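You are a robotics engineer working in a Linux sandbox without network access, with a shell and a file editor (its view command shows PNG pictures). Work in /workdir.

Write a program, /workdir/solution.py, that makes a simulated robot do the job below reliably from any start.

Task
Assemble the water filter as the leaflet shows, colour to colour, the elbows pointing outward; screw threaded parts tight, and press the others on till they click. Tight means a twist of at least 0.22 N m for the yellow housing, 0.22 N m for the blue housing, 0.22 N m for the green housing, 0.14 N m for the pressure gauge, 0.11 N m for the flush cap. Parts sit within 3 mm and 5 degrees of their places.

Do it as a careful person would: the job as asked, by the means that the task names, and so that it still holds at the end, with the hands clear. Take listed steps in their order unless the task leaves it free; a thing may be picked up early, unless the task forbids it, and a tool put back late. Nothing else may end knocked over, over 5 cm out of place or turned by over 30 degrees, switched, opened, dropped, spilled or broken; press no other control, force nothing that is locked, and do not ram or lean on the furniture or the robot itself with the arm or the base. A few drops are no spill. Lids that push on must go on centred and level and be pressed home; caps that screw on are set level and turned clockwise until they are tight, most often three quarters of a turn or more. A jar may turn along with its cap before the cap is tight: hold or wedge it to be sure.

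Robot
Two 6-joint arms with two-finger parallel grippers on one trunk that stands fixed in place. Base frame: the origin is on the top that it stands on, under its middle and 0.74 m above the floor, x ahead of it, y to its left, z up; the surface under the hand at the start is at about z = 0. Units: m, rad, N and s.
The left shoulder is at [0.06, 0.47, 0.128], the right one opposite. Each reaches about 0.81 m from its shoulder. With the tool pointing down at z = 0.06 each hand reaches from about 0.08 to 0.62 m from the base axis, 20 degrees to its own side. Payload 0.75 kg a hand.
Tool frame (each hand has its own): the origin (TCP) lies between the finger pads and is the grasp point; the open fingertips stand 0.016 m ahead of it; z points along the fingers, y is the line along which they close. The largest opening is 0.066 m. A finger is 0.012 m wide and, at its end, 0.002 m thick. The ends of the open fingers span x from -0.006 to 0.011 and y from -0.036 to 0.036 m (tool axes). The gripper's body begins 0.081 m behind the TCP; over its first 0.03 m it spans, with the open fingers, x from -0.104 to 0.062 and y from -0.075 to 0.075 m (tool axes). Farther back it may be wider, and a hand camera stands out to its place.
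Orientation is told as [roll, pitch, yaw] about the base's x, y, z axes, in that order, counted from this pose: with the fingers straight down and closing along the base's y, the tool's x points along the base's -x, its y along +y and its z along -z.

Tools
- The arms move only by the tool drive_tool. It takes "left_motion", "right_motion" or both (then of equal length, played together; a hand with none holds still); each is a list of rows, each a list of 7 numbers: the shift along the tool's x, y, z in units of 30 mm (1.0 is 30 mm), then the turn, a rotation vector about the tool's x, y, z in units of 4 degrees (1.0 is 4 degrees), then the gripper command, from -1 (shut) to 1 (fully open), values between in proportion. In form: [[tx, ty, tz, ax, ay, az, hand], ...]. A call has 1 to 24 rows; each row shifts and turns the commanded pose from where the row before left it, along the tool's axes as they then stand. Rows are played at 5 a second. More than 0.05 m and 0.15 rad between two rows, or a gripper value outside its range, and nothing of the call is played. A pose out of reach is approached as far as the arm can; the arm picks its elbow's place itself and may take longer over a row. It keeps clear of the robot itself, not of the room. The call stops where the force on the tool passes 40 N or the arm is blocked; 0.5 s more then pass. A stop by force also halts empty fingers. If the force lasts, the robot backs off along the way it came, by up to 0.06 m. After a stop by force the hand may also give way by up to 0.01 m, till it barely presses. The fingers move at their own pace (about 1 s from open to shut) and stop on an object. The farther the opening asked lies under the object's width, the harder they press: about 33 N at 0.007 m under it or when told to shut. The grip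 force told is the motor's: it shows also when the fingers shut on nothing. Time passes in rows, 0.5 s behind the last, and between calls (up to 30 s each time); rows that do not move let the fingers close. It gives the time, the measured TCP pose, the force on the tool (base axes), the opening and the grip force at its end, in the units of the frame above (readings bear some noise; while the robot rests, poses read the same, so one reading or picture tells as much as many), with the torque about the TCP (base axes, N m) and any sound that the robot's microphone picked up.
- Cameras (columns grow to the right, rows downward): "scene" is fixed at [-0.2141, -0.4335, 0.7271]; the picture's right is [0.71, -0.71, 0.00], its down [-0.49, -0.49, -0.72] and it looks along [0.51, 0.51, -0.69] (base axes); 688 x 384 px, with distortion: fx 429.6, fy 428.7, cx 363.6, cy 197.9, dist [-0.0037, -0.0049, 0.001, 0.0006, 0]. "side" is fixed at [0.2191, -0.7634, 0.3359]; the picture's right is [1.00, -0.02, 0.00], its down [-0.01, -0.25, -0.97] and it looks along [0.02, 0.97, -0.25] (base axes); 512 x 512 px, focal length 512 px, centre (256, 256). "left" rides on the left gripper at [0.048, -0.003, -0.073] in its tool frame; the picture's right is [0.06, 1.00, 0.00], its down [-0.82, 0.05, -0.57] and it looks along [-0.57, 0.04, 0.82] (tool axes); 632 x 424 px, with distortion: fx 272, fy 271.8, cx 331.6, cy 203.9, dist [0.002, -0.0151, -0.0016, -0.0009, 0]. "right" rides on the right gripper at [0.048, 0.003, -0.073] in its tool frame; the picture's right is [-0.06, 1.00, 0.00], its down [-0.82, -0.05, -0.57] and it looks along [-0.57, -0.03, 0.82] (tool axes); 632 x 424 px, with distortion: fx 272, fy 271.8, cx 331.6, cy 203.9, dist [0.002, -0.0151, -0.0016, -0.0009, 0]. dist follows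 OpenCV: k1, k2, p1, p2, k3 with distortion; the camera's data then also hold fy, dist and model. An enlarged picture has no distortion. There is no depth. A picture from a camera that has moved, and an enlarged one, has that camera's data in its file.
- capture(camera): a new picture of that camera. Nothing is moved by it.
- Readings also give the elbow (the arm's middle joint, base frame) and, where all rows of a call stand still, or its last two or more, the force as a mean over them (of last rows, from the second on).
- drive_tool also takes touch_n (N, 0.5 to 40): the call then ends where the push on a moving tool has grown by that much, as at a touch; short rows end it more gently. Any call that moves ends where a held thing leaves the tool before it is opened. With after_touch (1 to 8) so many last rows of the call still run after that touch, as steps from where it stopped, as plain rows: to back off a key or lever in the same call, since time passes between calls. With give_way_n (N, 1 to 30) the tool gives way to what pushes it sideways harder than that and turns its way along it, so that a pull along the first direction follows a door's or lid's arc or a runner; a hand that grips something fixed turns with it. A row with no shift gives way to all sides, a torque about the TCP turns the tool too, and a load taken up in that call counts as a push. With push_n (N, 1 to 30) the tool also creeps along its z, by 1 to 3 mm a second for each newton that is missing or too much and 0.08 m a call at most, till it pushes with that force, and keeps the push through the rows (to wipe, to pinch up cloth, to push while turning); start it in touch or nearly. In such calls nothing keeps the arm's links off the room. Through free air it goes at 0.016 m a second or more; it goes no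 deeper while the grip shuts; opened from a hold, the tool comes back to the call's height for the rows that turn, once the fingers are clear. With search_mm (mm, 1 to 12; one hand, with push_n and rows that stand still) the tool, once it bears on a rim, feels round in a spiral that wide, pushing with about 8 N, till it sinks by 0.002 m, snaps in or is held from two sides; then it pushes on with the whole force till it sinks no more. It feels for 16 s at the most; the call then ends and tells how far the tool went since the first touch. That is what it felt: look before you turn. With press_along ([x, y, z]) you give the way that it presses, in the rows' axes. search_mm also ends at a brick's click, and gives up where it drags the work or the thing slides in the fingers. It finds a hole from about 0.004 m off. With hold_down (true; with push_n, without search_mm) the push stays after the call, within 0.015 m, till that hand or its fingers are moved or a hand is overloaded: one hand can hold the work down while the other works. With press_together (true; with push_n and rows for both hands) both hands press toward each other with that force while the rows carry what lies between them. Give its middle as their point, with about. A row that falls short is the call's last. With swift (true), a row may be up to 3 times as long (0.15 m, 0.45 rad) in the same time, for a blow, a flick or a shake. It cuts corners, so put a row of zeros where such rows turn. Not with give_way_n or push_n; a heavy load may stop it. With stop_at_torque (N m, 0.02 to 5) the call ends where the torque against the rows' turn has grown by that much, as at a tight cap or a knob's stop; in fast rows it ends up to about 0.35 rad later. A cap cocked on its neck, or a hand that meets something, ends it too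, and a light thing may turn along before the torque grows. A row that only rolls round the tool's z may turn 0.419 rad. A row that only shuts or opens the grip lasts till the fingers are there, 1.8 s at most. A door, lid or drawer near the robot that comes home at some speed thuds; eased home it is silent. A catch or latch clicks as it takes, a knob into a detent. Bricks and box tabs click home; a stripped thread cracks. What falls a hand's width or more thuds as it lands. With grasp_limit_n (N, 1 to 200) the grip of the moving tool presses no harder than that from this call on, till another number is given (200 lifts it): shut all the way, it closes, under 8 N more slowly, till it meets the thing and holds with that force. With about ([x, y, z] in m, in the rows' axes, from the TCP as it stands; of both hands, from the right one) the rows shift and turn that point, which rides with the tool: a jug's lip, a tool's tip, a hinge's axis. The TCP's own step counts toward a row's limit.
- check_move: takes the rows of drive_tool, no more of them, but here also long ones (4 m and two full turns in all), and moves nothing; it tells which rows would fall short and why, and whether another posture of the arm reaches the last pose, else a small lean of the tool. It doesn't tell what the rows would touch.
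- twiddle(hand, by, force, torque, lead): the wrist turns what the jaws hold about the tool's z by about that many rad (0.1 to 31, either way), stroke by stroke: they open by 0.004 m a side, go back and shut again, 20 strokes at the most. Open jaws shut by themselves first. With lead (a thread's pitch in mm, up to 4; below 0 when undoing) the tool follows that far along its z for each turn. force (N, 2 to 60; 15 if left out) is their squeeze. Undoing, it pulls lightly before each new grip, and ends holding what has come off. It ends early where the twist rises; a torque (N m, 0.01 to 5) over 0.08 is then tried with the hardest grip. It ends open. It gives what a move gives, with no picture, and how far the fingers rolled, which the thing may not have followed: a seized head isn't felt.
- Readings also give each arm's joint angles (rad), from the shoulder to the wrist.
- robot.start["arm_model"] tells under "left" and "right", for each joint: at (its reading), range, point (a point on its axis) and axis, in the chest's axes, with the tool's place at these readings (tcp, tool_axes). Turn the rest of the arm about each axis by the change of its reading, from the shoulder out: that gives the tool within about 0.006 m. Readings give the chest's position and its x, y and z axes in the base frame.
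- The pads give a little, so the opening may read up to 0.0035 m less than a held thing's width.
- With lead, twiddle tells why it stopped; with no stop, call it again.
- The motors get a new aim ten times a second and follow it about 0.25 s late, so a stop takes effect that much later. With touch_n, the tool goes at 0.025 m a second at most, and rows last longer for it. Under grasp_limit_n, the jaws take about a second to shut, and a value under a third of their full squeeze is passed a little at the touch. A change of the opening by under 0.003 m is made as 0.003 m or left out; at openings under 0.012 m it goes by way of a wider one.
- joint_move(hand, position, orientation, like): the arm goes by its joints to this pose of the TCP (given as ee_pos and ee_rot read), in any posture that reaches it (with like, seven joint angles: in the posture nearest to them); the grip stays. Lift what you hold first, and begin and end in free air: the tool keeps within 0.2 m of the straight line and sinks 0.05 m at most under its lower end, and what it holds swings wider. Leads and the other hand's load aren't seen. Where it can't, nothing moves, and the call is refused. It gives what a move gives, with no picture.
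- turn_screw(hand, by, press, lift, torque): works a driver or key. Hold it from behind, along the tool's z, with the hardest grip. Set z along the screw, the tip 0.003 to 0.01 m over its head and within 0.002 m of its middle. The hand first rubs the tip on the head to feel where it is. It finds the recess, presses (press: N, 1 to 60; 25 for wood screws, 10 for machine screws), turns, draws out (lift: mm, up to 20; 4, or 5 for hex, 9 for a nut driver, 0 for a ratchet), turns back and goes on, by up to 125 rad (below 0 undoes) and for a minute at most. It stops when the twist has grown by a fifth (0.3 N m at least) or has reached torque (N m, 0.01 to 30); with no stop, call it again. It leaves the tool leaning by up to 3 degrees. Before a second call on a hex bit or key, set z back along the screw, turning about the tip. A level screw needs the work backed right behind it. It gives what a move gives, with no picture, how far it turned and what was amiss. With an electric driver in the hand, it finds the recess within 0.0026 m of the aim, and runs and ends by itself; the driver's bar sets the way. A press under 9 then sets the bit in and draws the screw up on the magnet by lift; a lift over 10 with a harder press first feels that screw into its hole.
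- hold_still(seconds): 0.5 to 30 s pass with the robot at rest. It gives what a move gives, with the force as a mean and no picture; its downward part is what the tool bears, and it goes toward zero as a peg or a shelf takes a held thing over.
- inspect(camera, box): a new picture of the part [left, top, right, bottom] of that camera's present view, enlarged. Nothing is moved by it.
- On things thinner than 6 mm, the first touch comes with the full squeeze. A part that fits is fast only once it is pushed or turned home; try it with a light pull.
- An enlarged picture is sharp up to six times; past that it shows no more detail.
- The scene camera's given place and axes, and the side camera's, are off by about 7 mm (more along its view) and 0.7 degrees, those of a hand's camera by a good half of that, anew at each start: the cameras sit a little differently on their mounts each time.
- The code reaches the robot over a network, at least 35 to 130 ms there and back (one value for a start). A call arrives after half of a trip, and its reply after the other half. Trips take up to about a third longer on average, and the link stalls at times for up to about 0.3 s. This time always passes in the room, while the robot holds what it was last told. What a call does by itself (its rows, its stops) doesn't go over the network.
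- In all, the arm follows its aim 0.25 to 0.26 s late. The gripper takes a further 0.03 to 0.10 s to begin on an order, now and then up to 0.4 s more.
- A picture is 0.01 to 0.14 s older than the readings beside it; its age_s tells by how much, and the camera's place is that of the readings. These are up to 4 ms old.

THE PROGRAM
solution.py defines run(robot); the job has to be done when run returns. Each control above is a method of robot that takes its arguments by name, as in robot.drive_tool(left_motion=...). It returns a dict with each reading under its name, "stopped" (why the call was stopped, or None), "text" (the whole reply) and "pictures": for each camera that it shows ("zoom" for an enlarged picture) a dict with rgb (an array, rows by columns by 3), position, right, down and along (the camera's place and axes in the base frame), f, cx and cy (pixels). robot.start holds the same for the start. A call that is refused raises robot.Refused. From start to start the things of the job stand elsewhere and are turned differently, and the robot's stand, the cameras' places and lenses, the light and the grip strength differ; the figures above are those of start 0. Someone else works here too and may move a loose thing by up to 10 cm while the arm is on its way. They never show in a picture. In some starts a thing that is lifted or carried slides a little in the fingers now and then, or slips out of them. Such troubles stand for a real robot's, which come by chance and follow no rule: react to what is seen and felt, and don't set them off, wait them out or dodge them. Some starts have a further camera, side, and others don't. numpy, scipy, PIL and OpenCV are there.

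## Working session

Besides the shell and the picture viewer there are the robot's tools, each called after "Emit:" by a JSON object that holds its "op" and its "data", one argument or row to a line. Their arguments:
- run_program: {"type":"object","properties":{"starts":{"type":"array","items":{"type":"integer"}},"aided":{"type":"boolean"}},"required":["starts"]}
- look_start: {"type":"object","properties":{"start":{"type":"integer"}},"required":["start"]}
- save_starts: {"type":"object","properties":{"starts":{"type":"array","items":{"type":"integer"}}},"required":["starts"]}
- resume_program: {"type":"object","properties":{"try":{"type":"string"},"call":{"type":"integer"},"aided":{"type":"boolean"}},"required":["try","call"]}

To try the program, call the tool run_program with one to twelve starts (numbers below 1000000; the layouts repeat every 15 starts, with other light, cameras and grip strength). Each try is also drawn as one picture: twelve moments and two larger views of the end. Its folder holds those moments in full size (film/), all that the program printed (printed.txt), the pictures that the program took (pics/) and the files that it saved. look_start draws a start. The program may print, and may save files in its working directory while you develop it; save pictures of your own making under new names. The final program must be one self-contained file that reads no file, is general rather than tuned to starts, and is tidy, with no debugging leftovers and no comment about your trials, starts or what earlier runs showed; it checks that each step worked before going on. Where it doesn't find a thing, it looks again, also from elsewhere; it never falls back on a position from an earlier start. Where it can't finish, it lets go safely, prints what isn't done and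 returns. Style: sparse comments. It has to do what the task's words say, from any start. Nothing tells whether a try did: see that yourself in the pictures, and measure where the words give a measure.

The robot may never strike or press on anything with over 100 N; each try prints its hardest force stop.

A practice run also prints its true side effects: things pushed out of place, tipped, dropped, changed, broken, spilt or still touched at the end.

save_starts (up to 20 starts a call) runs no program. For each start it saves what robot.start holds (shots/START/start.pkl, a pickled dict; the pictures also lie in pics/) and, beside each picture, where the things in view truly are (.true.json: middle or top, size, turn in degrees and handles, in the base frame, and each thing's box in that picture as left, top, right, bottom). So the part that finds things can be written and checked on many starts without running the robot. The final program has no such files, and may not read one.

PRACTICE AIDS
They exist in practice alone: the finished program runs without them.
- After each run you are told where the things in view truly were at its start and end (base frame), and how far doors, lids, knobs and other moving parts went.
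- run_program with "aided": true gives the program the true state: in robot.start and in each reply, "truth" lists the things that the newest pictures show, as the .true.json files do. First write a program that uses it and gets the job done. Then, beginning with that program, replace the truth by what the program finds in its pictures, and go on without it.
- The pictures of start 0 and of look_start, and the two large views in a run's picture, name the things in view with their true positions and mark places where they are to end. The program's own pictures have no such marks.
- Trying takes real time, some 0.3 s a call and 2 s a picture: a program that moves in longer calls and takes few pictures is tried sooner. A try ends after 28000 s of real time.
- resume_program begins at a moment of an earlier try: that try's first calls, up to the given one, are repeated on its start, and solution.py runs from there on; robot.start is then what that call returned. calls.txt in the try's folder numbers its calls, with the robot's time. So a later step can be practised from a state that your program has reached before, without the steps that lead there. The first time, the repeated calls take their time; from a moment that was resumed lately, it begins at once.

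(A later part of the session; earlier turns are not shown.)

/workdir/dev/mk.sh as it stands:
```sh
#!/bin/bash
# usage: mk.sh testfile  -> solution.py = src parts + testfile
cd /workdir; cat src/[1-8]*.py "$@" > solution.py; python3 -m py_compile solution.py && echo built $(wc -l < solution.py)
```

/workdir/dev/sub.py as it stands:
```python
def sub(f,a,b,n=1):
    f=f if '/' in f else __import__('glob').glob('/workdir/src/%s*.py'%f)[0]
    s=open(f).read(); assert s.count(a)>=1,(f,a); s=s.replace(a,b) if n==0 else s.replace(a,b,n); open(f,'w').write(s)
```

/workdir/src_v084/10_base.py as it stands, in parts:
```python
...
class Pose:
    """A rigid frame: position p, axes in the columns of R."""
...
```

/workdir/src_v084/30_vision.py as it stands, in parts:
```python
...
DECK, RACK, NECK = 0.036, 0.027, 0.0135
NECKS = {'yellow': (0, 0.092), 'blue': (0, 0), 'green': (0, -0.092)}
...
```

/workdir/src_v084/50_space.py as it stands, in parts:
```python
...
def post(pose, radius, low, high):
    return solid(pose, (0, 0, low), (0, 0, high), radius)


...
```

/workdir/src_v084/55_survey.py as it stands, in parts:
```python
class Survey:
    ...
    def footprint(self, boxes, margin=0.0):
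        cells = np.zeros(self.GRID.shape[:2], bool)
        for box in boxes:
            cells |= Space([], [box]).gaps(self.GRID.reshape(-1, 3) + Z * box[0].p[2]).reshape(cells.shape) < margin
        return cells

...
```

```bash
cd /workdir; cat src/80_job.py src/90_run.py
```

```text
class Job:
    PITCH = 0.002

    def __init__(self, robot):
        self.seats = leaflet_steps()
        self.bench = Bench(robot, [seat.name for seat in self.seats])
        self.arm = self.part = self.grip = self.tried = None

    def holding(self):
        width, opening = self.part.shape.width, self.arm.opening
        if self.part.across:
            return 0.6 * min(width, self.part.across) < opening < self.part.opening - 0.005
        return 0.8 * width - 0.002 < opening < width + 0.004

    @property
    def grip_depth(self):
        """How far the part can slide down between the pads before it falls."""
        return TIP - self.grip(self.part.shape.skin)[:, 2].min()

    @property
    def leeway(self):
        return max(0, self.grip_depth - 0.027)

    def see(self, spread=0.005, rise=0.0015):
        """Measures the part where it stands."""
        part, view = self.part, self.bench.picture(self.arm, self.part)
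        tilt = 0.1 if part.shape is RING and part.pose.tilt > 0.1 else 1e-4
        spreads = [spread, spread, rise, tilt, tilt, 0.2 if part.shape.period or part.fallen else 1e-4]
        steps = (0, -1.8 * spread, 1.8 * spread)
        fit = best_fit(view, part.shape, part.pose, spreads, [(x, y, 0, 0, 0, 0) for x in steps for y in steps], pivot=part.middle)
        log('   see', fit.pose.minus(part.pose) * 1000, fit.count, fit.share); dbg(view, part, fit.pose, 'see')
        if fit.count < (15 if fit.share > 0.25 else 50):
            raise Trouble('it is not where it was')
        part.pose = fit.pose

    def see_in_hand(self, seat=None):
        """Measures the part in the fingers and, if it is near, the seat."""
        arm, shape = self.arm, self.part.shape
        if arm.empty or seat and not self.holding():
            raise Trouble('it is not in the fingers')
        view, tool = self.bench.picture(arm, self.part), arm.tool
        spreads = np.array([0.003, 0.0007, 0.003, min(0.008, shape.sway), shape.sway, 0.1 if shape.period > np.pi else 1e-4])
        slides = [np.r_[tool.R @ X * x - Z * down, tool.R @ Y * sway * shape.sway] for down in np.arange(0, max(0.009, self.grip_depth), 0.004)
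                  for x, sway in ((0, 0), (0.004, 0), (-0.004, 0), (0, 1.5), (0, -1.5))[:5 if down < 0.009 else 1]]
        held = Fit(view, shape, tool @ self.grip, spreads * [0.3, 1, 0.3, 1, 0.4, 1], (5, 3, 2), tool(PAD), tool.R)
        spreads[2] = max(0.003, self.grip_depth / 4)
        slid = best_fit(view, shape, tool @ self.grip, spreads, slides, pivot=tool(PAD), axes=tool.R)
        fit = slid if slid.count > 1.15 * held.count + 5 else held
        log('   in hand', (tool.inv @ fit.pose).minus(self.grip) * 1000, fit.count, fit.share, held.count, slid.count)
        if fit.count < 12 or fit.share < 0.2:
            dbg(view, self.part, fit.pose, 'lost')
            if seat:
                raise Trouble('it has slid in the fingers')
            return
        self.grip = tool.inv @ fit.pose
        dbg(view, self.part, fit.pose, 'hand', tp=tool.p, tR=tool.R)
        if seat:
            view.hide(fit.pose(shape.skin))
            self.see_seat(view, seat)

    def see_seat(self, view, seat):
        """Measures the hand against the manifold, or against the housing that bears the seat."""
        arm, tool, base = self.arm, self.arm.tool, seat.base and seat.base.part
        hide_fingers(view, arm)
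        for other in self.bench.parts:
            if other.pose and other is not self.part and other.shape is not RING and not base:
                view.hide(other.pose(other.shape.skin))
        looks, pose = (base.shape, base.pose) if base else (lambda eye: DISCS, self.bench.manifold)
        mark = Fit(view, looks, pose, [0.002, 0.002, 0.0002 if base else 0.002] + [0.003] * 3, (6, 3, 2), tool.p)
        log('   fix', (pose @ mark.pose.inv @ tool).minus(tool) * 1000, mark.count, mark.share)
        if mark.share < 0.2 and mark.wanted > 30:
            raise Trouble('its seat is not where it was')
        if mark.count >= 15:
            arm.fix = (pose @ mark.pose.inv @ tool).minus(arm.chain.pose(arm.q + arm.offsets))
        if base: dbg(view, base, mark.pose, 'base')

    def clear_of(self, pose, hand):
        """The lift that takes the fingers off the part."""
        return Z * (pose(self.part.shape.hull)[:, 2].max() + 0.025 - (pose @ hand)(PAD)[2])

    def grip_pose(self, hand):
        """The tool's pose for a grip, kept from digging into what the part lies on."""
        tool = self.part.pose @ hand
        lowest = tool(hand_points(self.part.opening)[-8:])[:, 2].min()
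        return tool if self.bench.on_rack(self.part.pose) else tool.moved(Z * max(0, self.part.floor - lowest))

    def close_on(self, hand):
        """Brings the open fingers down round the part and shuts them."""
        arm, part = self.arm, self.part
        arm.width, up = part.opening, self.clear_of(part.pose, hand)
        for _ in range(3):
            hover = (part.pose @ hand).moved(up)
            self.bench.travel(arm, arm.within_reach(hover, hover(PAD)) or hover)
            self.see()
            if norm((part.pose @ hand)(PAD) + up - arm.tool(PAD)) < 0.006:
                break
        short = Z * part.straight
        arm.lower(self.grip_pose(hand).moved(short), PAD, 0.002)
        self.see(0.002)
        if norm(self.grip_pose(hand)(PAD) + short - arm.tool(PAD)) > 0.0018:
            arm.lower(self.grip_pose(hand).moved(short), PAD, 0.0012)
        if short.any():
            arm.sink(PAD, self.grip_pose(hand)(PAD)[2])
        log('   at grip', (self.grip_pose(hand)(PAD) - arm.tool(PAD)) * 1000)
        self.shut(hand)

    def shut(self, hand, limit=200):
        arm, part = self.arm, self.part
        arm.jaws(0, limit)
        if not self.holding():
            raise Trouble('the fingers missed it')
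        self.grip = hand.inv.nudged((arm.tool.inv @ part.pose).minus(hand.inv) * [1, 0, 1, 0, 1, part.shape.period > np.pi])
        log('   shut', arm.opening * 1000, self.grip.minus(hand.inv) * 1000)

    def lift(self):
        high = self.arm.tool.moved(Z * (0.02 + self.leeway))
        self.arm.move(self.arm.within_reach(high, high(self.grip.p)) or high, 0.01)

    def take(self, leg):
        """Picks the part up; if it slides far as it is lifted, it is put back and gripped anew."""
        self.bench.use(leg.arm)
        self.arm, self.tried, self.part.across = leg.arm, self.part.pose @ leg.hand, leg.width
        self.arm.fix = np.zeros(6)
        self.close_on(leg.hand)
        for attempt in range(0 if self.part.threaded else 3):
            if attempt:
                self.set_down(self.part.pose)
                self.close_on(leg.hand)
            depth = self.grip_depth
            self.lift()
            self.see_in_hand()
            if self.holding() and depth - self.grip_depth < 0.008:
                break
        self.tried = None

    def at(self, target, rise=0.0):
        return target.moved(Z * rise) @ self.grip.inv

    def carry(self, target, rise):
        goal, load = self.at(target, rise + self.leeway), self.grip(self.part.shape.skin)
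        self.bench.travel(self.arm, self.arm.within_reach(goal, goal(self.grip.p)) or goal, [self.part], np.r_[load, load + Z * self.leeway])

    def let_go(self, pose, force=0):
        arm, shape = self.arm, self.part.shape
        arm.relax(force)
        arm.jaws(0.014 if shape is RING else self.part.opening)
        self.part.pose, self.grip = pose, None
        arm.move(arm.tool.moved(self.clear_of(pose, pose.inv @ arm.tool)), 0.012)

    def set_down(self, target):
        self.carry(target, 0.02)
        self.see_in_hand()
        self.arm.move(self.at(target, -0.002), 0.004, touching=True)
        self.let_go(target.nudged((self.arm.tool @ self.grip).minus(target) * [1, 1, 0, 0, 0, 1]))

    def height(self, target):
        return self.arm.tool(self.grip.p)[2] - target.p[2]

    def enter(self, seat, target):
        """Lowers the part onto its pin or neck; gives the place to aim at."""
        arm, sleeved = self.arm, seat.passing > seat.entry
        self.carry(target, seat.passing + 0.02)
        self.see_in_hand(seat)
        if sleeved:
            above = self.at(target, seat.passing + 0.006)
            arm.move(arm.within_reach(above, above(self.grip.p)) or above, 0.005)
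            arm.move(self.at(target, seat.passing - 0.012), 0.004, touching=True)
            if self.height(target) > seat.passing - 0.005:
                raise Trouble('it does not go over the cartridge')
        for attempt in range(8):
            aim = target.moved(heading(attempt * 2.4) * 0.001 * (attempt > 1))
            arm.move(self.at(aim, seat.entry + 0.012), 0.008)
            self.see_in_hand(seat)
            if self.part.shape is RING:
                if arm.lower(self.at(target, NECK + 0.002 + max(0, TIP - self.grip.p[2])), self.grip.p):
                    return target
                continue
            arm.lower(self.at(aim, seat.entry + (0.008 if sleeved else 0.003)), self.grip.p)
            arm.move(self.at(aim, seat.entry - 0.003), 0.002, touching=True, rest=1)
            first = self.height(target)
            log('   touch', (arm.tool(self.grip.p) - target.p) * 1000, arm.force, tr(self.part.name))
            if sleeved:
                return aim
            if first > seat.entry + 0.005:
                raise Trouble('something is on its seat')
            arm.push(arm.joints_for(self.at(aim, seat.entry - 0.009)), self.grip.p, 2)
            log('   probe', (arm.tool(self.grip.p) - target.p) * 1000, arm.force, tr(self.part.name))
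            if self.height(target) < min(first - 0.002, seat.entry - 0.0058) and norm((arm.tool(self.grip.p) - aim.p)[:2]) < 0.0035:
                return aim
        raise Trouble('it does not go on')

    def bear_down(self, goal, point, pushes, steer=0.0):
        """Presses a point of the tool down with each force and sideways shift in turn, until the click."""
        arm, drift = self.arm, np.zeros(3)
        out = unit((goal.p - arm.chain.shoulder) * [1, 1, 0])
        for force, ahead, aside in pushes:
            if arm.clicked:
                break
            try:
                arm.push(arm.joints_for(goal.moved(drift + ahead * out + aside * np.cross(Z, out))), point, force)
            except Trouble:
                break
            miss = goal(point) - arm.tool(point)
            if not arm.clicked and (norm(miss[:2]) > 0.007 or miss[2] > 0.008):
                raise Trouble('it slides off its pin')
            drift += steer * miss * [1, 1, 0]
            log('   push', force, ahead, aside, (arm.tool(point) - goal(point)) * 1000, arm.force, arm.clicked, tr(self.part.name))

    def press_in_fingers(self, seat, aim, leg):
        """A part that does not click is let go, which sets it straight on its pin, and gripped anew."""
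        arm = self.arm
        pushes = [(force, 0.013 * leg.lean, 0) for force in (4, 9, 14, 19, 24, 28)]
        if seat.entry > 0.015:
            pushes += [(30, *shift) for shift in ((0.003, 0), (-0.003, 0), (0.006, 0), (-0.006, 0), (0, 0.008), (0, -0.008), (0, 0))]
        for attempt in range(3):
            if attempt:
                self.see_seated(aim)
                arm.lower(self.part.pose @ leg.hand, PAD, 0.001)
                self.shut(leg.hand)
            self.bear_down(self.at(aim, 0.002), self.grip.p, pushes)
            self.let_go(aim, 5 * arm.clicked)
            if arm.clicked:
                return

    def press_on_top(self, seat, aim, leg):
        arm, shape = self.arm, self.part.shape
        self.align(aim, leg.hand)
        if self.part.pose.p[2] - aim.p[2] > seat.entry - 0.003:
            raise Trouble('it has not gone onto its pin')
        arm.jaws(0, 15)
        corner = Z * TIP + X * 0.004 * (leg.lean > 0)
        top = Pose(aim.p + Z * (shape.height + 0.001), (aim @ leg.hand).R) @ Pose(-corner)
        arm.lower(top.moved(Z * 0.006), corner, 0.001)
        self.bear_down(top, corner, [(force, 0.013 * leg.lean, 0) for force in (4, 8, 12, 16, 20, 24, 28, 32)], 0.7)
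        arm.relax()
        arm.move(top.moved(Z * 0.01))
        arm.jaws(shape.opening)

    def press(self, seat, aim, leg):
        """Presses a round part home in the fingers, any other with the shut fingertips on its top."""
        arm = self.arm
        if self.part.shape.period:
            self.let_go(aim)
        else:
            self.press_in_fingers(seat, aim, leg)
        if not arm.clicked:
            self.press_on_top(seat, aim, leg)
        if not arm.clicked:
            raise Trouble('it does not click')
        off = self.see_seated(aim, 0.003)
        if off[2] > 0.004 or abs(off[5]) > 0.08:
            raise Trouble('it does not sit right')

    def align(self, home, hand):
        """Turns a part on its pin until it points the right way; once clicked on it no longer turns."""
        arm = self.arm
        for _ in range(5):
            error = self.see_seated(home)[5]
            if abs(error) < 0.03:
                return
            arm.lower(self.part.pose @ hand, PAD, 0.001)
            self.shut(hand, 15)
            self.turn(arm.tool, home.p, error, touching=True, rest=1)
            self.let_go(self.part.pose)
        raise Trouble('it does not point the right way')

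    def seat_ring(self, home):
        """A ring that hangs on its neck is pushed in at its low side and down at its high side."""
        arm = self.arm
        for _ in range(4):
            off = self.see_seated(home)
            if off[2] < 0.0028 and self.part.pose.tilt < 0.13:
                return
            low, planner = unit(self.part.pose.R[:, 2] * [1, 1, 0]), Planner(self.bench, self.part)
            tips = min((Pose(home.p + Z * 0.025, tool_axes(bearing(low) + side)) @ Pose(-Z * TIP) for side in (np.pi / 2, -np.pi / 2)),
                       key=lambda tool: planner.cost(arm, tool))
            arm.jaws(0, 15)
            beside = 0.035 + max(0.004, norm(off[:2]))
            for out, stroke in ((beside, [(beside, 0.022), (0.028, 0.0235), (0.034, 0.022)]), (-0.026, [(-0.026, 0.021)])):
                self.bench.travel(arm, tips.moved(low * out))
                arm.lower(tips.moved(low * out - Z * 0.005), Z * TIP, 0.001)
                for reach, depth in (*stroke, (out, 0)):
                    arm.move(tips.moved(low * reach - Z * depth), 0.004, touching=True)
            arm.jaws(0.04)
        raise Trouble('it hangs on the neck')

    def turn(self, start, centre, angle, force=0, **options):
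        """Turns the hand clockwise from a pose about an upright axis, following the thread; False at a stop."""
        parts = np.linspace(0, angle, 2 + int(abs(angle) / 0.12))[1:]
        way = [start.spun(centre, -Z * part).moved(-Z * max(part, 0) * self.PITCH / (2 * np.pi)) for part in parts]
        way = map(self.arm.joints_for, way)
        return self.arm.follow([q + force * self.arm.give(q, PAD) for q in way], **options)

    def tighten(self, centre, twist):
        """Winds the wrist up in small steps with the hardest grip; True once the part bears the twist."""
        arm = self.arm
        arm.jaws(0)
        start, lead = arm.tool, arm.aim - arm.q
        for angle in np.arange(1, 11) * 0.015:
            arm.command([arm.joints_for(start.spun(centre, -Z * angle)) + lead], rest=1)
            log('   tighten', angle, arm.twist, (arm.tool.minus(start)[5] + angle) * 1000)
            if arm.twist > twist and arm.tool.minus(start)[5] + angle > 0.025:
                return True
        return False

    def screw(self, seat, aim, lean):
        arm, part, home = self.arm, self.part, self.bench.manifold @ seat.local
        yaw, length = Planner(self.bench, part).stroke(arm, home, lean)
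        hand, rise = part.shape.hand(yaw, lean), np.clip(self.height(home), 0, seat.entry)
        start, tight = self.at(aim, rise), False
        log('   stroke', yaw, length)
        for _ in range(int(40 / max(length, 0.7))):
            part.threaded, part.pose = True, home.moved(Z * rise)
            arm.jaws(0, 0.5 / part.shape.width)
            if not self.holding():
                raise Trouble('the fingers missed it')
            self.grip = arm.tool.inv @ part.pose
            free = self.turn(start, home.p, length, 3, touching=True, stop_at_torque=0.18)
            log('   turned', free, arm.twist, (arm.tool(self.grip.p) - home.p) * 1000, tr(part.name))
            tight = (not free or arm.twist > 0.2) and self.tighten(home.p, 0.15 + 1.5 * seat.twist)
            if tight:
                break
            rise = np.clip(self.height(home), 0, rise)
            arm.relax()
            arm.jaws(part.shape.opening)
            start = home.moved(Z * rise) @ hand
            done = (bearing(start.R[:, 1]) - bearing(arm.tool.R[:, 1]) + 0.3) % (2 * np.pi) - 0.3
            self.turn(start.spun(home.p, -Z * done), home.p, -done)
            arm.lower(start, PAD, 0.001, 0.006)
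        self.let_go(home)
        rise = self.see_seated(home, 0.003)[2]
        part.threaded = rise < seat.entry - 0.002
        if not tight or rise > 0.0035:
            raise Trouble('it does not screw down tight')

    def see_seated(self, home, expected=np.inf):
        """Measures how far the part is off its place; also from elsewhere if that is unclear or higher than expected."""
        arm, part, bench, found = self.arm, self.part, self.bench, []
        tilt = 0.15 if part.shape is RING else 1e-4
        spreads = [0.0006 + 0.01 * tilt] * 2 + [0.004, tilt, tilt, 0.2 if part.shape.period else 1e-4]
        hung = [np.r_[0.004 * low + 0.007 * Z, 0.3 * np.cross(Z, low)] for low in (X, Y, -X, -Y)]
        hung.append(np.r_[part.pose.p - home.p, np.cross(Z, part.pose.R[:, 2])])
        starts = [np.zeros(6)] + (hung if part.shape is RING else [np.r_[0.006 * Z, 0, 0, 0]])
        for sight in (None, (0, 0.3), (1.2, 0.2), (-1.2, 0.2)):
            view = bench.look(arm, part.middle, *sight, home.p[2] + part.shape.height + 0.04) if sight else bench.picture(arm)
            fit = view and best_fit(view, part.shape, home, spreads, starts, pivot=home(part.shape.middle))
            if fit: log('   seated', fit.pose.minus(home) * 1000, fit.count, fit.share, tr(part.name)); dbg(view, part, fit.pose, 'seated')
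            if fit and fit.count >= 25 and fit.share >= (0.42 if part.shape is RING or part.shape.period > np.pi else 0.22):
                found.append(fit.pose.minus(home))
                if found[0][2] < expected:
                    break
        if not found:
            raise Trouble('it is not on its seat')
        part.pose = home.nudged(np.median(found, 0))
        return part.pose.minus(home)

    def fetch(self, seat):
        """Gets the part into a grip that suits its seat, standing it up or handing it over on the table if need be."""
        for _ in range(7):
            leg = Planner(self.bench, self.part).plan(seat)
            self.take(leg)
            if leg.final:
                return leg
            self.set_down(leg.target)
        raise Trouble('no hand gets it to its seat')

    def caught_on(self, part):
        """The seat whose neck a loose ring has fallen over, if any."""
        local = self.bench.manifold.inv(part.pose.p)
        return next((seat for seat in self.seats if part.shape is RING and seat.name == part.name and norm((local - seat.local.p)[:2]) < 0.018), None)

    def fit(self, seat):
        home = self.bench.manifold @ seat.local
        loose = [part for part in self.bench.parts if part.name == seat.name and part.pose and not part.seat]
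        if not loose:
            raise Trouble('it was not found')
        self.part = part = min(loose, key=lambda p: (self.caught_on(p) not in (seat, None), norm(p.pose.p - home.p)))
        if self.caught_on(part) is seat:
            self.arm = min(self.bench.arms, key=lambda arm: norm(arm.chain.shoulder - home.p))
            self.bench.use(self.arm)
            self.see_seat(self.bench.look(self.arm, home.p, 0, 0, 0.1) or self.bench.picture(self.arm), seat)
            self.seat_ring(home)
        else:
            leg = self.fetch(seat)
            self.arm.clicked, home = False, leg.target
            aim = home if part.threaded else self.enter(seat, home)
            if seat.twist:
                self.screw(seat, aim, leg.lean)
            elif part.shape is RING:
                self.let_go(aim)
                self.seat_ring(aim)
            else:
                self.press(seat, aim, leg)
        log('END', seat.label, tr(part.name))
        part.pose, part.seat, seat.part, self.part = home, seat, part, None

    def put_away(self):
        """Takes the part in the fingers back to the table."""
        arm, part = self.arm, self.part
        R = part.pose.R if part.fallen else np.eye(3)
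        self.lift()
        self.see_in_hand()
        part.pose = Pose(arm.tool(self.grip.p), R)
        cost, target = min(Planner(self.bench, part).resting_places(arm, self.grip.inv, R), key=first_item, default=(np.inf, None))
        if cost == np.inf:
            raise Trouble('no room to put it down')
        self.set_down(target)

    def free_hand(self):
        """Lets go after trouble. Where it happened is avoided from then on, and a part on the table is to be found anew."""
        if self.part and self.arm:
            self.bench.mishaps.append((self.arm, self.tried or self.arm.tool))
            carrying = self.grip and not self.part.threaded
            if carrying:
                self.arm.jaws(0)
            if carrying and not self.arm.empty:
                self.put_away()
            else:
                self.arm.relax()
                self.arm.jaws(self.part.opening)
            self.bench.park(self.arm)
            if self.part.floor < 0.01:
                self.part.pose = None
        self.part = self.arm = self.grip = self.tried = None

    def work(self):
        """Does the steps in their order; after any trouble, or a shift of the manifold, all things are found anew."""
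        unsure = not self.bench.surveyed
        for seat in self.seats:
            for _ in range(6):
                try:
                    if unsure:
                        self.free_hand()
                        self.bench.start_up()
                        self.bench.survey()
                    unsure = False
                    if not seat.part:
                        save((self, None)); log('STEP', seat.label)
                        self.fit(seat)
                        unsure = norm(self.arm.fix[:2]) > 0.0035
                    break
                except (Trouble, self.bench.robot.Refused) as trouble:
                    log('TROUBLE', seat.label, trouble, tr(seat.name))
                    print(f'{seat.label}: {trouble}')
                    unsure = True
            else:
                return

    def finish(self):
        """Lets go, takes both hands clear and tells what is not done."""
        for step, *arguments in ((self.free_hand,), *((self.bench.park, arm) for arm in self.bench.arms)):
            try:
                step(*arguments)
            except (Trouble, self.bench.robot.Refused) as trouble:
                print(f'clearing the hands: {trouble}')
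        left = [seat.label for seat in self.seats if not seat.part]
        print('Not done: ' + ', '.join(left) if left else 'The filter is assembled.')


def run(robot):
    job = Job(robot)
    try:
        job.work()
    finally:
        job.finish()
```

```bash
cd /workdir; ls -t runs | head -8; cat dev/harness.py; cat dev/exp.py; cat dev/e1.py; cat dev/e14.py; head -c 600 dev/case.py; echo; cat dev/t7.py; cat dev/rep.sh; cat dev/seg.sh; cat dev/mont.py
```

```text
085_start80
084_start85
084_start88
084_start86
084_start83
084_start77
084_start82
084_start84


import pickle, io, os, sys, time as _time
LOG = open('log.txt', 'w', buffering=1)
np.set_printoptions(suppress=True, linewidth=200, precision=4)
def log(*a):
    print('[%d]' % SPY.n, *[np.round(x, 2) if isinstance(x, (np.ndarray, float)) else x for x in a], file=LOG)
class Spy:
    def __init__(s, r): s.r = r; s.n = 0; s.start = r.start; s.Refused = r.Refused; s.truth = r.start.get('truth'); s.last = r.start; s.all = []
    def watch(s, out):
        now = things(); old = s.__dict__.setdefault('old', {}); L = out if 't' in out else s.last
        for name in {t['name'] for t in now}:
            P = [t for t in now if t['name'] == name]
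            for t in P:
                c = np.array(t['centre']); d = min([norm(c - o) for o in old.get(name, [])], default=0)
                far = min(norm(c - L[k + '_ee_pos']) for k in SIDES)
                if d > 0.004 and far > (0.075 if 'housing' in name else 0.035) and (name in old): log('MOVED', name, t['centre'], t['tilt'], 'by', d * 1000, 'hand', far * 1000)
            if len(P) >= len(old.get(name, [])): old[name] = [np.array(t['centre']) for t in P]
            else: old[name] = (old[name] + [np.array(t['centre']) for t in P])[-6:]
    def __getattr__(s, k):
        f = getattr(s.r, k)
        def g(**kw):
            out = f(**kw); s.n += 1
            if out.get('truth'): s.truth = out['truth']; s.watch(out)
            if 't' in out: s.last = out
            extra = [l for l in out['text'].split('\n') if l.strip() and 'joints allow' not in l and not l.startswith(('t:', 'left_', 'right_', 'chest', 'truth', 'stops so far'))] if k not in ('capture', 'inspect', 'check_move') else []
            if extra or out.get('stopped'): log('   ', k, out.get('stopped') or '', ' | '.join(extra)[:400])
            return out
        return g
class _P(pickle.Pickler):
    def persistent_id(s, o):
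        if isinstance(o, Spy): return ('spy', 0)
        if isinstance(o, type) and globals().get(o.__name__) is o and o.__module__ == __name__: return ('cls', o.__name__)
        if isinstance(o, Shape): return ('shape', [k for k, v in SHAPES.items() if v is o][0])
class _U(pickle.Unpickler):
    def persistent_load(s, p): return SPY if p[0] == 'spy' else globals()[p[1]] if p[0] == 'cls' else SHAPES[p[1]]
def save(obj, name=None):
    with open(name or 'state_%d.pkl' % SPY.n, 'wb') as f: _P(f).dump((SPY.n, obj))
    if not name: log('saved')
def load(path, n=None):
    SPY.n, obj = _U(open('/workdir/runs/' + path, 'rb')).load(); SPY.n = n or SPY.n; return obj
def spy(robot):
    global SPY; SPY = Spy(robot); return SPY
def things():
    t = SPY.truth; return t if isinstance(t, list) else t['things']
def tpose(t):
    y = np.radians(t['yaw']) + {'orange elbow': np.pi, 'tap grip': np.pi / 2}.get(t['name'], 0)
    return Pose([*t['centre'][:2], t['foot_top_z'][0]], turn(Z * y))
def zoom(cam, P, size):
    c = SPY.cams[cam]; d = np.array(P) - c['position']; z = d @ c['along']
    u, v = c['cx'] + c['f'] * (d @ c['right']) / z, c['cy'] + c['f'] * (d @ c['down']) / z
    H, W = c['rgb'].shape[:2]; h = size * c['f'] / z / 2; w = h * W / H
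    u = np.clip(u, w, W - w); v = np.clip(v, h, H - h)
    r = SPY.inspect(camera=cam, box=[int(max(0, u - w)), int(max(0, v - h)), int(min(W, u + w)), int(min(H, v + h))]); log('zoom', cam); return r
def show(view, items, name, **extra):
    im = np.clip(view.image * 215, 0, 255).astype(np.uint8)[..., ::-1].copy()
    im[view.hidden > .5] = im[view.hidden > .5] * .7 + np.array([40, 0, 40])
    for P, col in items:
        if len(P):
            for u in np.round(view.project(np.array(P))).astype(int):
                if 0 <= u[0] < im.shape[1] and 0 <= u[1] < im.shape[0]: im[u[1], u[0]] = col
    cv2.imwrite('v%04d_%s.png' % (SPY.n, name), im)
    with open('v%04d_%s.pkl' % (SPY.n, name), 'wb') as f: pickle.dump(dict(raw=np.clip(view.raw,0,255).astype(np.uint8), white=view.white, p=view.pose.p, R=view.pose.R, hidden=view.hidden.astype(np.uint8), focal=view.focal, centre=view.centre, **extra), f)


def tr(name):
    if not SPY.truth: return ''
    L = [t for t in things() if t['name'] == name]
    if len(L) > 1 and JOB and JOB.arm: L = [min(L, key=lambda t: norm(np.array(t['centre']) - JOB.arm.tool.p))]
    return [(t['centre'], t['yaw'], t['tilt']) for t in L]
JOB = None
def dbg(view, part, pose, tag, extra=(), **kw):
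    P = part.shape(pose.inv(view.pose.p)).points
    show(view, [(pose(np.array(P)) if len(P) else [], (255, 0, 255)), (extra, (0, 255, 0))], tag, part=part.name, pp=pose.p, pR=pose.R, **kw)
def resume(robot, path, n=None):
    global JOB
    spy(robot); JOB, SPY.cams = load(path, n)
    for a, o in zip(JOB.bench.arms, JOB.bench.arms[::-1]): a.__dict__.setdefault('clicked', False); a.aim_known = True; a.read(robot.start); a.partner = o
    JOB.__dict__.setdefault('tried', None); JOB.seats = JOB.__dict__.get('all', JOB.seats); JOB.bench.__dict__.setdefault('mishaps', []); JOB.bench.rounds = max(JOB.bench.__dict__.get('rounds', 0), 0)
    for p in JOB.bench.parts: p.__dict__.setdefault('threaded', False); p.__dict__.setdefault('across', 0.)
    return JOB
def go(job, until=99):
    for seat in job.seats[:until]:
        if not seat.done:
            log('STEP', seat.label)
            job.fit(seat); save((job, SPY.cams))

def dump(name, views):
    out = [dict(raw=np.clip(v.raw, 0, 255).astype(np.uint8), white=v.white, p=v.pose.p, R=v.pose.R, hidden=v.hidden.astype(np.uint8), focal=v.focal, centre=v.centre) for v in views if v]
    b = JOB.bench
    pickle.dump(dict(views=out, mp=b.manifold.p, mR=b.manifold.R, truth=SPY.truth), open(name + '.pkl', 'wb'))
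def topple(job, part, spot, yaw, lean=1.2, rise=0.012):
    b = job.bench; job.part = part; pl = Planner(b, part)
    starts = [(pl.best_turn(a, part.pose, yaws, l, aside), l, a, aside) for a in b.arms for l in (-0.3, 0, 0.3) for aside, yaws in pl.grips(False)]
    (c, y), l, a, aside = min(starts, key=lambda s: s[0][0] + 2 * s[1])
    job.take(Leg(a, part.shape.hand(y, l, aside), None, l))
    best = (np.inf, None)
    for sp in [np.array([*spot, 0])] if spot else pl.spots([a]):
        for dy in np.arange(-1.5, 1.6, .3):
            for ln in (lean, lean - .15, lean - .3):
                tool = Pose(sp, tool_axes(bearing(sp - a.chain.shoulder) + dy, ln)); tool = tool.moved(-((tool @ job.grip)(Z * part.shape.height / 2) - sp) * [1, 1, 0])
                low = min((tool @ job.grip)(part.shape.skin)[:, 2].min() - rise, tool(hand_points(.066))[:, 2].min() - .012); tool = tool.moved(-Z * low)
                best = min(best, (pl.cost(a, tool) + (dy - yaw) ** 2 + 10 * (lean - ln), tool), key=first_item)
    log('topple', part.name, best[0], best[1].p)
    job.carry(best[1] @ job.grip, 0.0); a.jaws(.066); job.grip = None; part.pose = None
    a.move(a.tool.moved(Z * .08)); log('TOPPLED', tr(part.name))

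def full(job):
    import traceback
    try: job.work()
    except Exception: log('EXC', traceback.format_exc())
    log('DONE', sum(bool(s.part) for s in job.seats), 'MB', __import__('resource').getrusage(0).ru_maxrss // 1024)

Arm.force = property(lambda s: np.array(s.reply.get(s.side + '_mean force', s.reply[s.side + '_ft_force'])))
def run(robot):
    global JOB
    JOB = Job(spy(robot)); full(JOB); JOB.finish()
def run(robot):
    job = resume(robot, CASE); job.seats = job.seats[:UNTIL]; full(job); job.finish()
CASE='084_start80/state_472.pkl'; UNTIL=7

import sys,glob,pickle,re; sys.path.insert(0,'/workdir')
import solution as lib
from solution import *
class Rob:
    def check_move(s,**k): return {'text':''}
class U(pickle.Unpickler):
    def persistent_load(s,p): return Rob() if p[0]=='spy' else getattr(lib,p[1]) if p[0]=='cls' else SHAPES[p[1]]
def state(path): return U(open(path if path[0]=='/' else '/workdir/runs/'+path,'rb')).load()[1][0]
if __name__=='__main__':
  for run in sys.argv[1:]:
    fs=sorted(glob.glob('/workdir/runs/%s/state_*.pkl'%run),key=lambda f:int(re.findall(r'(\d+).pkl',f)[0]))
    print(run)
    for f in fs[::2][:7]:
        j=state(f); print('  ',f.split('_')[-1],*['mean %s half %s'%(np.round(a.leads.mean(0)*1000).astype(int),np.round(np.diff(a.leads,axis=0)[0]*500).astype(int)) for a in j.bench.arms])
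#!/bin/bash
# short report of the runs whose folders start with $1
cd /workdir; for d in runs/$1*; do echo "== $d $(tail -1 $d/calls.txt)"; grep -E "TROUBLE|MOVED [^s]|EXC|DONE|thud|left the tool|Error|out of reach|crack${2:+|$2}" $d/log.txt | sed -E 's/ +/ /g' | cut -c1-${3:-170} | head -${4:-14}; done
#!/bin/bash
# seg.sh run from to [width] [exclude]
cd /workdir; awk -F'[][]' -v a=$2 -v b=$3 '$2>=a && $2<=b' runs/$1/log.txt | grep -vE "${5:-NOTHING}" | sed -E 's/ +/ /g; s/np.float64//g' | cut -c1-${4:-150}
import cv2, numpy as np, glob, sys
ims=[]
for a in sys.argv[2:]:
    r,n=a.split(':'); im=cv2.imread(sorted(glob.glob('/workdir/runs/%s/v%04d_*.png'%(r,int(n))))[0])[0:380,130:530].copy(); cv2.putText(im,a,(4,14),0,.5,(255,255,255),1); ims.append(im)
while len(ims)%4 and len(ims)>4: ims.append(0*ims[0])
cv2.imwrite('/workdir/pics/%s.png'%sys.argv[1],np.vstack([np.hstack(ims[i:i+4]) for i in range(0,len(ims),4)]))
```

```bash
cd /workdir; ls runs/085_start80 | head -40; cat runs/085_start80/log.txt | cut -c1-200 | head -60; ls runs/085_start80/pics | wc -l; ls runs/085_start80/film
```

```text
calls.txt
film
film.png
log.txt
pics
printed.txt
solution.py
state_472.pkl
state_521.pkl
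state_574.pkl
state_625.pkl
state_672.pkl
state_724.pkl
[472] saved
[472] STEP yellow housing
[472] TROUBLE yellow housing it was not found [([0.311, 0.139, 0.11], 140.0, 4)]
[521] manifold [-0.44 -0.04  0.03  0.    0.    0.78] 7 [-3.27 -1.12 -0.78  0.    0.    0.  ]
[521] found blue housing 0.82 [ 408. -214.    0.]
[521] found green housing 0.8 [ 312. -170.    0.]
[521] found vent cap 0.81 [ 182. -250.    0.]
[521] found vent cap 0.78 [ 324. -234.    0.]
[521] found vent cap 0.77 [ 138. -110.    0.]
[521] found flush cap 0.9 [250. 262.   0.]
[521] found pressure gauge 0.89 [152. 222.   0.]
[521] found tap grip 0.81 [336. 246.   0.]
[521] found orange elbow 0.85 [300. 302.   0.]
[521] found teal elbow 0.84 [184. 328.   0.]
[521] saved
[521] STEP yellow housing
[521] TROUBLE yellow housing it was not found [([0.311, 0.139, 0.11], 140.0, 4)]
[574] manifold [-0.44 -0.   -0.    0.    0.    0.36] 9 [-3.27 -1.12 -0.78  0.    0.    0.  ]
[574] found blue housing 0.81 [ 408. -214.    0.]
[574] found green housing 0.82 [ 312. -170.    0.]
[574] found vent cap 0.8 [ 182. -250.    0.]
[574] found vent cap 0.78 [ 324. -234.    0.]
[574] found vent cap 0.76 [ 138. -112.    0.]
[574] found flush cap 0.91 [250. 262.   0.]
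[574] found pressure gauge 0.89 [152. 222.   0.]
[574] found tap grip 0.81 [338. 246.   0.]
[574] found orange elbow 0.84 [300. 302.   0.]
[574] found teal elbow 0.83 [184. 328.   0.]
[574] saved
[574] STEP yellow housing
[574] TROUBLE yellow housing it was not found [([0.311, 0.139, 0.11], 140.0, 4)]
[625] manifold [-0.36  0.11 -0.    0.    0.   -0.51] 13 [-3.27  0.88 -0.78  0.    0.    0.  ]
[625] found blue housing 0.84 [ 408. -214.    0.]
[625] found green housing 0.82 [ 312. -170.    0.]
[625] found vent cap 0.8 [ 182. -250.    0.]
[625] found vent cap 0.77 [ 324. -234.    0.]
[625] found vent cap 0.75 [ 138. -110.    0.]
[625] found flush cap 0.93 [250. 262.   0.]
[625] found pressure gauge 0.89 [152. 222.   0.]
[625] found tap grip 0.78 [338. 246.   0.]
[625] found orange elbow 0.81 [300. 302.   0.]
[625] found teal elbow 0.87 [184. 328.   0.]
[625] saved
[625] STEP yellow housing
[625] TROUBLE yellow housing it was not found [([0.311, 0.139, 0.11], 140.0, 4)]
[672] manifold [-0.45 -0.05  0.    0.    0.    0.13] 9 [-3.27  0.88 -0.78  0.    0.    0.  ]
[672] found blue housing 0.81 [ 408. -214.    0.]
[672] found green housing 0.83 [ 312. -170.    0.]
[672] found vent cap 0.78 [ 182. -250.    0.]
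[672] found vent cap 0.79 [ 324. -234.    0.]
[672] found vent cap 0.76 [ 138. -110.    0.]
[672] found flush cap 0.9 [252. 262.   0.]
[672] found pressure gauge 0.88 [152. 222.   0.]
[672] found tap grip 0.81 [338. 246.   0.]
[672] found orange elbow 0.84 [300. 302.   0.]
[672] found teal elbow 0.83 [184. 328.   0.]
[672] saved
[672] STEP yellow housing
[672] TROUBLE yellow housing it was not found [([0.311, 0.139, 0.11], 140.0, 4)]
[724] manifold [-0.4   0.11  0.01  0.    0.    0.22] 7 [-3.27 -1.12 -0.78  0.    0.    0.  ]
222
00_0s.png
01_42s.png
02_79s.png
03_117s.png
04_172s.png
05_242s.png
06_372s.png
07_510s.png
08_664s.png
09_776s.png
10_909s.png
11_1039s.png
```

```bash
cd /workdir/dev; python3 - <<'E'
from sub import sub
sub('60', "survey.footprint([post(self.manifold @ Pose((*place, 0)), 0.012, 0, 0) for place in NECKS.values()])", "survey.footprint([post(self.manifold @ Pose((*place, 0)), 0.012, 0, DECK) for place in NECKS.values()])")
E
cd ..; dev/mk.sh dev/harness.py dev/exp.py dev/case.py dev/e14.py
```

```text
built 2024
```

Emit:
{"op": "resume_program", "data": {
  "try": "084_start80",
  "call": 472,
  "aided": true
}}

```text
start 80: the program ran to its end; ended at 931 s after 148 calls; force stops 0; side effects: none; picture: runs/086_start80/film.png
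truly, at the start (base frame, m): seal ring middle [0.415, 0.117, 0.029], turned -88.0 degrees; seal ring middle [0.417, 0.029, 0.029], turned -88.0 degrees; seal ring middle [0.42, -0.059, 0.029], turned -88.0 degrees; yellow cartridge middle [0.425, 0.337, 0.05], turned -86.0 degrees; yellow housing middle [0.499, -0.182, 0.063], turned -95.0 degrees; vent cap middle [0.139, -0.113, 0.009], turned -117.0 degrees; blue cartridge middle [0.31, 0.397, 0.05], turned -74.0 degrees; blue housing middle [0.41, -0.219, 0.063], turned -107.0 degrees; vent cap middle [0.324, -0.239, 0.009], turned -59.0 degrees; green cartridge middle [0.421, 0.244, 0.05], turned -66.0 degrees; green housing middle [0.313, -0.175, 0.063], turned -112.0 degrees; vent cap middle [0.181, -0.253, 0.009], turned -55.0 degrees; orange elbow middle [0.316, 0.299, 0.019], turned -176.0 degrees; teal elbow middle [0.199, 0.328, 0.019], turned 18.0 degrees; tap grip middle [0.344, 0.241, 0.015], turned 7.0 degrees; pressure gauge middle [0.158, 0.221, 0.016], turned -63.0 degrees
truly, at the end (base frame, m): seal ring middle [0.313, 0.132, 0.038], turned -157.0 degrees; seal ring middle [0.313, 0.04, 0.038], turned -155.0 degrees; seal ring middle [0.311, -0.051, 0.038], turned -19.0 degrees; yellow cartridge middle [0.312, 0.132, 0.086], turned -131.0 degrees; yellow housing middle [0.312, 0.132, 0.103], turned -34.0 degrees; vent cap middle [0.139, -0.113, 0.009], turned -117.0 degrees; blue cartridge middle [0.312, 0.04, 0.086], turned -117.0 degrees; blue housing middle [0.41, -0.219, 0.063], turned -107.0 degrees; vent cap middle [0.324, -0.239, 0.009], turned -59.0 degrees; green cartridge middle [0.312, -0.052, 0.086], turned -126.0 degrees; green housing middle [0.313, -0.175, 0.063], turned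 -112.0 degrees; vent cap middle [0.181, -0.253, 0.009], turned -55.0 degrees; orange elbow middle [0.316, 0.299, 0.019], turned -176.0 degrees; teal elbow middle [0.199, 0.328, 0.019], turned 18.0 degrees; tap grip middle [0.344, 0.241, 0.015], turned 7.0 degrees; pressure gauge middle [0.158, 0.221, 0.016], turned -63.0 degrees
yellow housing: it was not found
The filter is assembled.
```

```bash
cd /workdir; cut -c1-170 runs/086_start80/log.txt | grep -vE "found|lower" | head -40; rm -rf src_v086; cp -r src src_v086; dev/mk.sh dev/harness.py dev/exp.py dev/e1.py; df -h /workdir | tail -1; du -sh runs
```

```text
[472] saved
[472] STEP yellow housing
[521] manifold [-0.48  0.2   0.01  0.    0.   -0.05] 7 [-3.27 -1.12 -0.78  0.    0.    0.  ]
[521] stray yellow housing 0.81 [306. 148.  48.]
[532] study [(103, 0.78), (97, 0.77), (95, 0.72), (94, 0.71), (81, 0.61)] [306.17 145.3  104.43] 0.0 [([0.311, 0.139, 0.11], 140.0, 4)]
[532] saved
[532] STEP yellow housing
[532]    direct 0.1 [(0.1, 'left', 0), (9.1, 'left', 0.15), (36.1, 'left', 0.3), (81.1, 'left', 0.45)]
[532]    plan 0.1 2.0 left 0 0.0 [307.77 137.1   40.78] 0.0
[534]    see [ 0.54  1.69  0.42 -0.    0.    0.  ] 85 0.64
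[536]    see [-0.16 -0.01 -0.57 -0.    0.    0.  ] 86 0.65
[537]    at grip [-0.65  0.22 -0.21]
[538]    shut 52.3 [-0.15  0.   -0.47  0.   -1.73  0.  ]
[540]    in hand [-0.17  0.51 -0.08  0.41 -0.07 -0.  ] 80 0.61 80 82
[543]    in hand [ 0.34 -0.04 -0.36  3.37 -0.09 -0.  ] 102 0.77 102 102
[543]    fix [-0.18  0.52  0.55 -0.    0.24  1.68] 88 1.0
[547]    in hand [ 0.06 -0.19 -0.02  2.46 -0.22 -0.  ] 99 0.75 99 100
[547]    fix [ 0.36  0.22 -0.33 -0.59 -0.02  0.27] 78 0.99
[552]    touch [ 2.52 -4.39 16.79] [ 0.  -1.8 21.6] [([0.314, 0.133, 0.12], -69.0, 4)]
[552]    stroke 1.75 5.4
[555]    turned True -0.02 [-7.3  -1.39 -1.66] [([0.311, 0.134, 0.111], -17.0, 1)]
[564]    turned True 0.03 [-0.77 -0.12 -2.  ] [([0.312, 0.132, 0.106], 27.0, 0)]
[573]    turned True 0.03 [-0.42  0.46 -3.81] [([0.312, 0.132, 0.104], 77.0, 0)]
[580]     drive_tool stopped in row 19 (left hand): the torque grew by the amount asked; the commanded pose is now the measured one stopped in row 19 (left hand): the tor
[581]    turned False -0.06 [ 0.56  0.79 -1.86] [([0.312, 0.132, 0.103], -25.0, 0)]
[583]    tighten 0.02 0.02 10.97
[584]    tighten 0.03 0.08 17.07
[585]    tighten 0.04 0.07 20.05
[586]    tighten 0.06 0.07 23.05
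[587]    tighten 0.08 0.1 21.05
[588]    tighten 0.09 0.16 24.08
[589]    tighten 0.1 0.17 26.1
[590]    tighten 0.12 0.22 32.12
[591]    tighten 0.14 0.25 34.18
[592]    tighten 0.15 0.27 40.17
[600]     drive_tool stopped in row 3 (left hand): the torque grew by the amount asked; the commanded pose is now the measured one stopped in row 3 (left hand): the torqu
[601]    turned False 0.0 [-0.69  0.31 -1.24] [([0.312, 0.132, 0.103], -32.0, 0)]
[603]    tighten 0.02 0.13 15.0
[604]    tighten 0.03 0.28 30.0
[605]    tighten 0.04 0.38 41.0
built 2024
/dev/vda        252G   29G   53G  36% /
28G	runs
```

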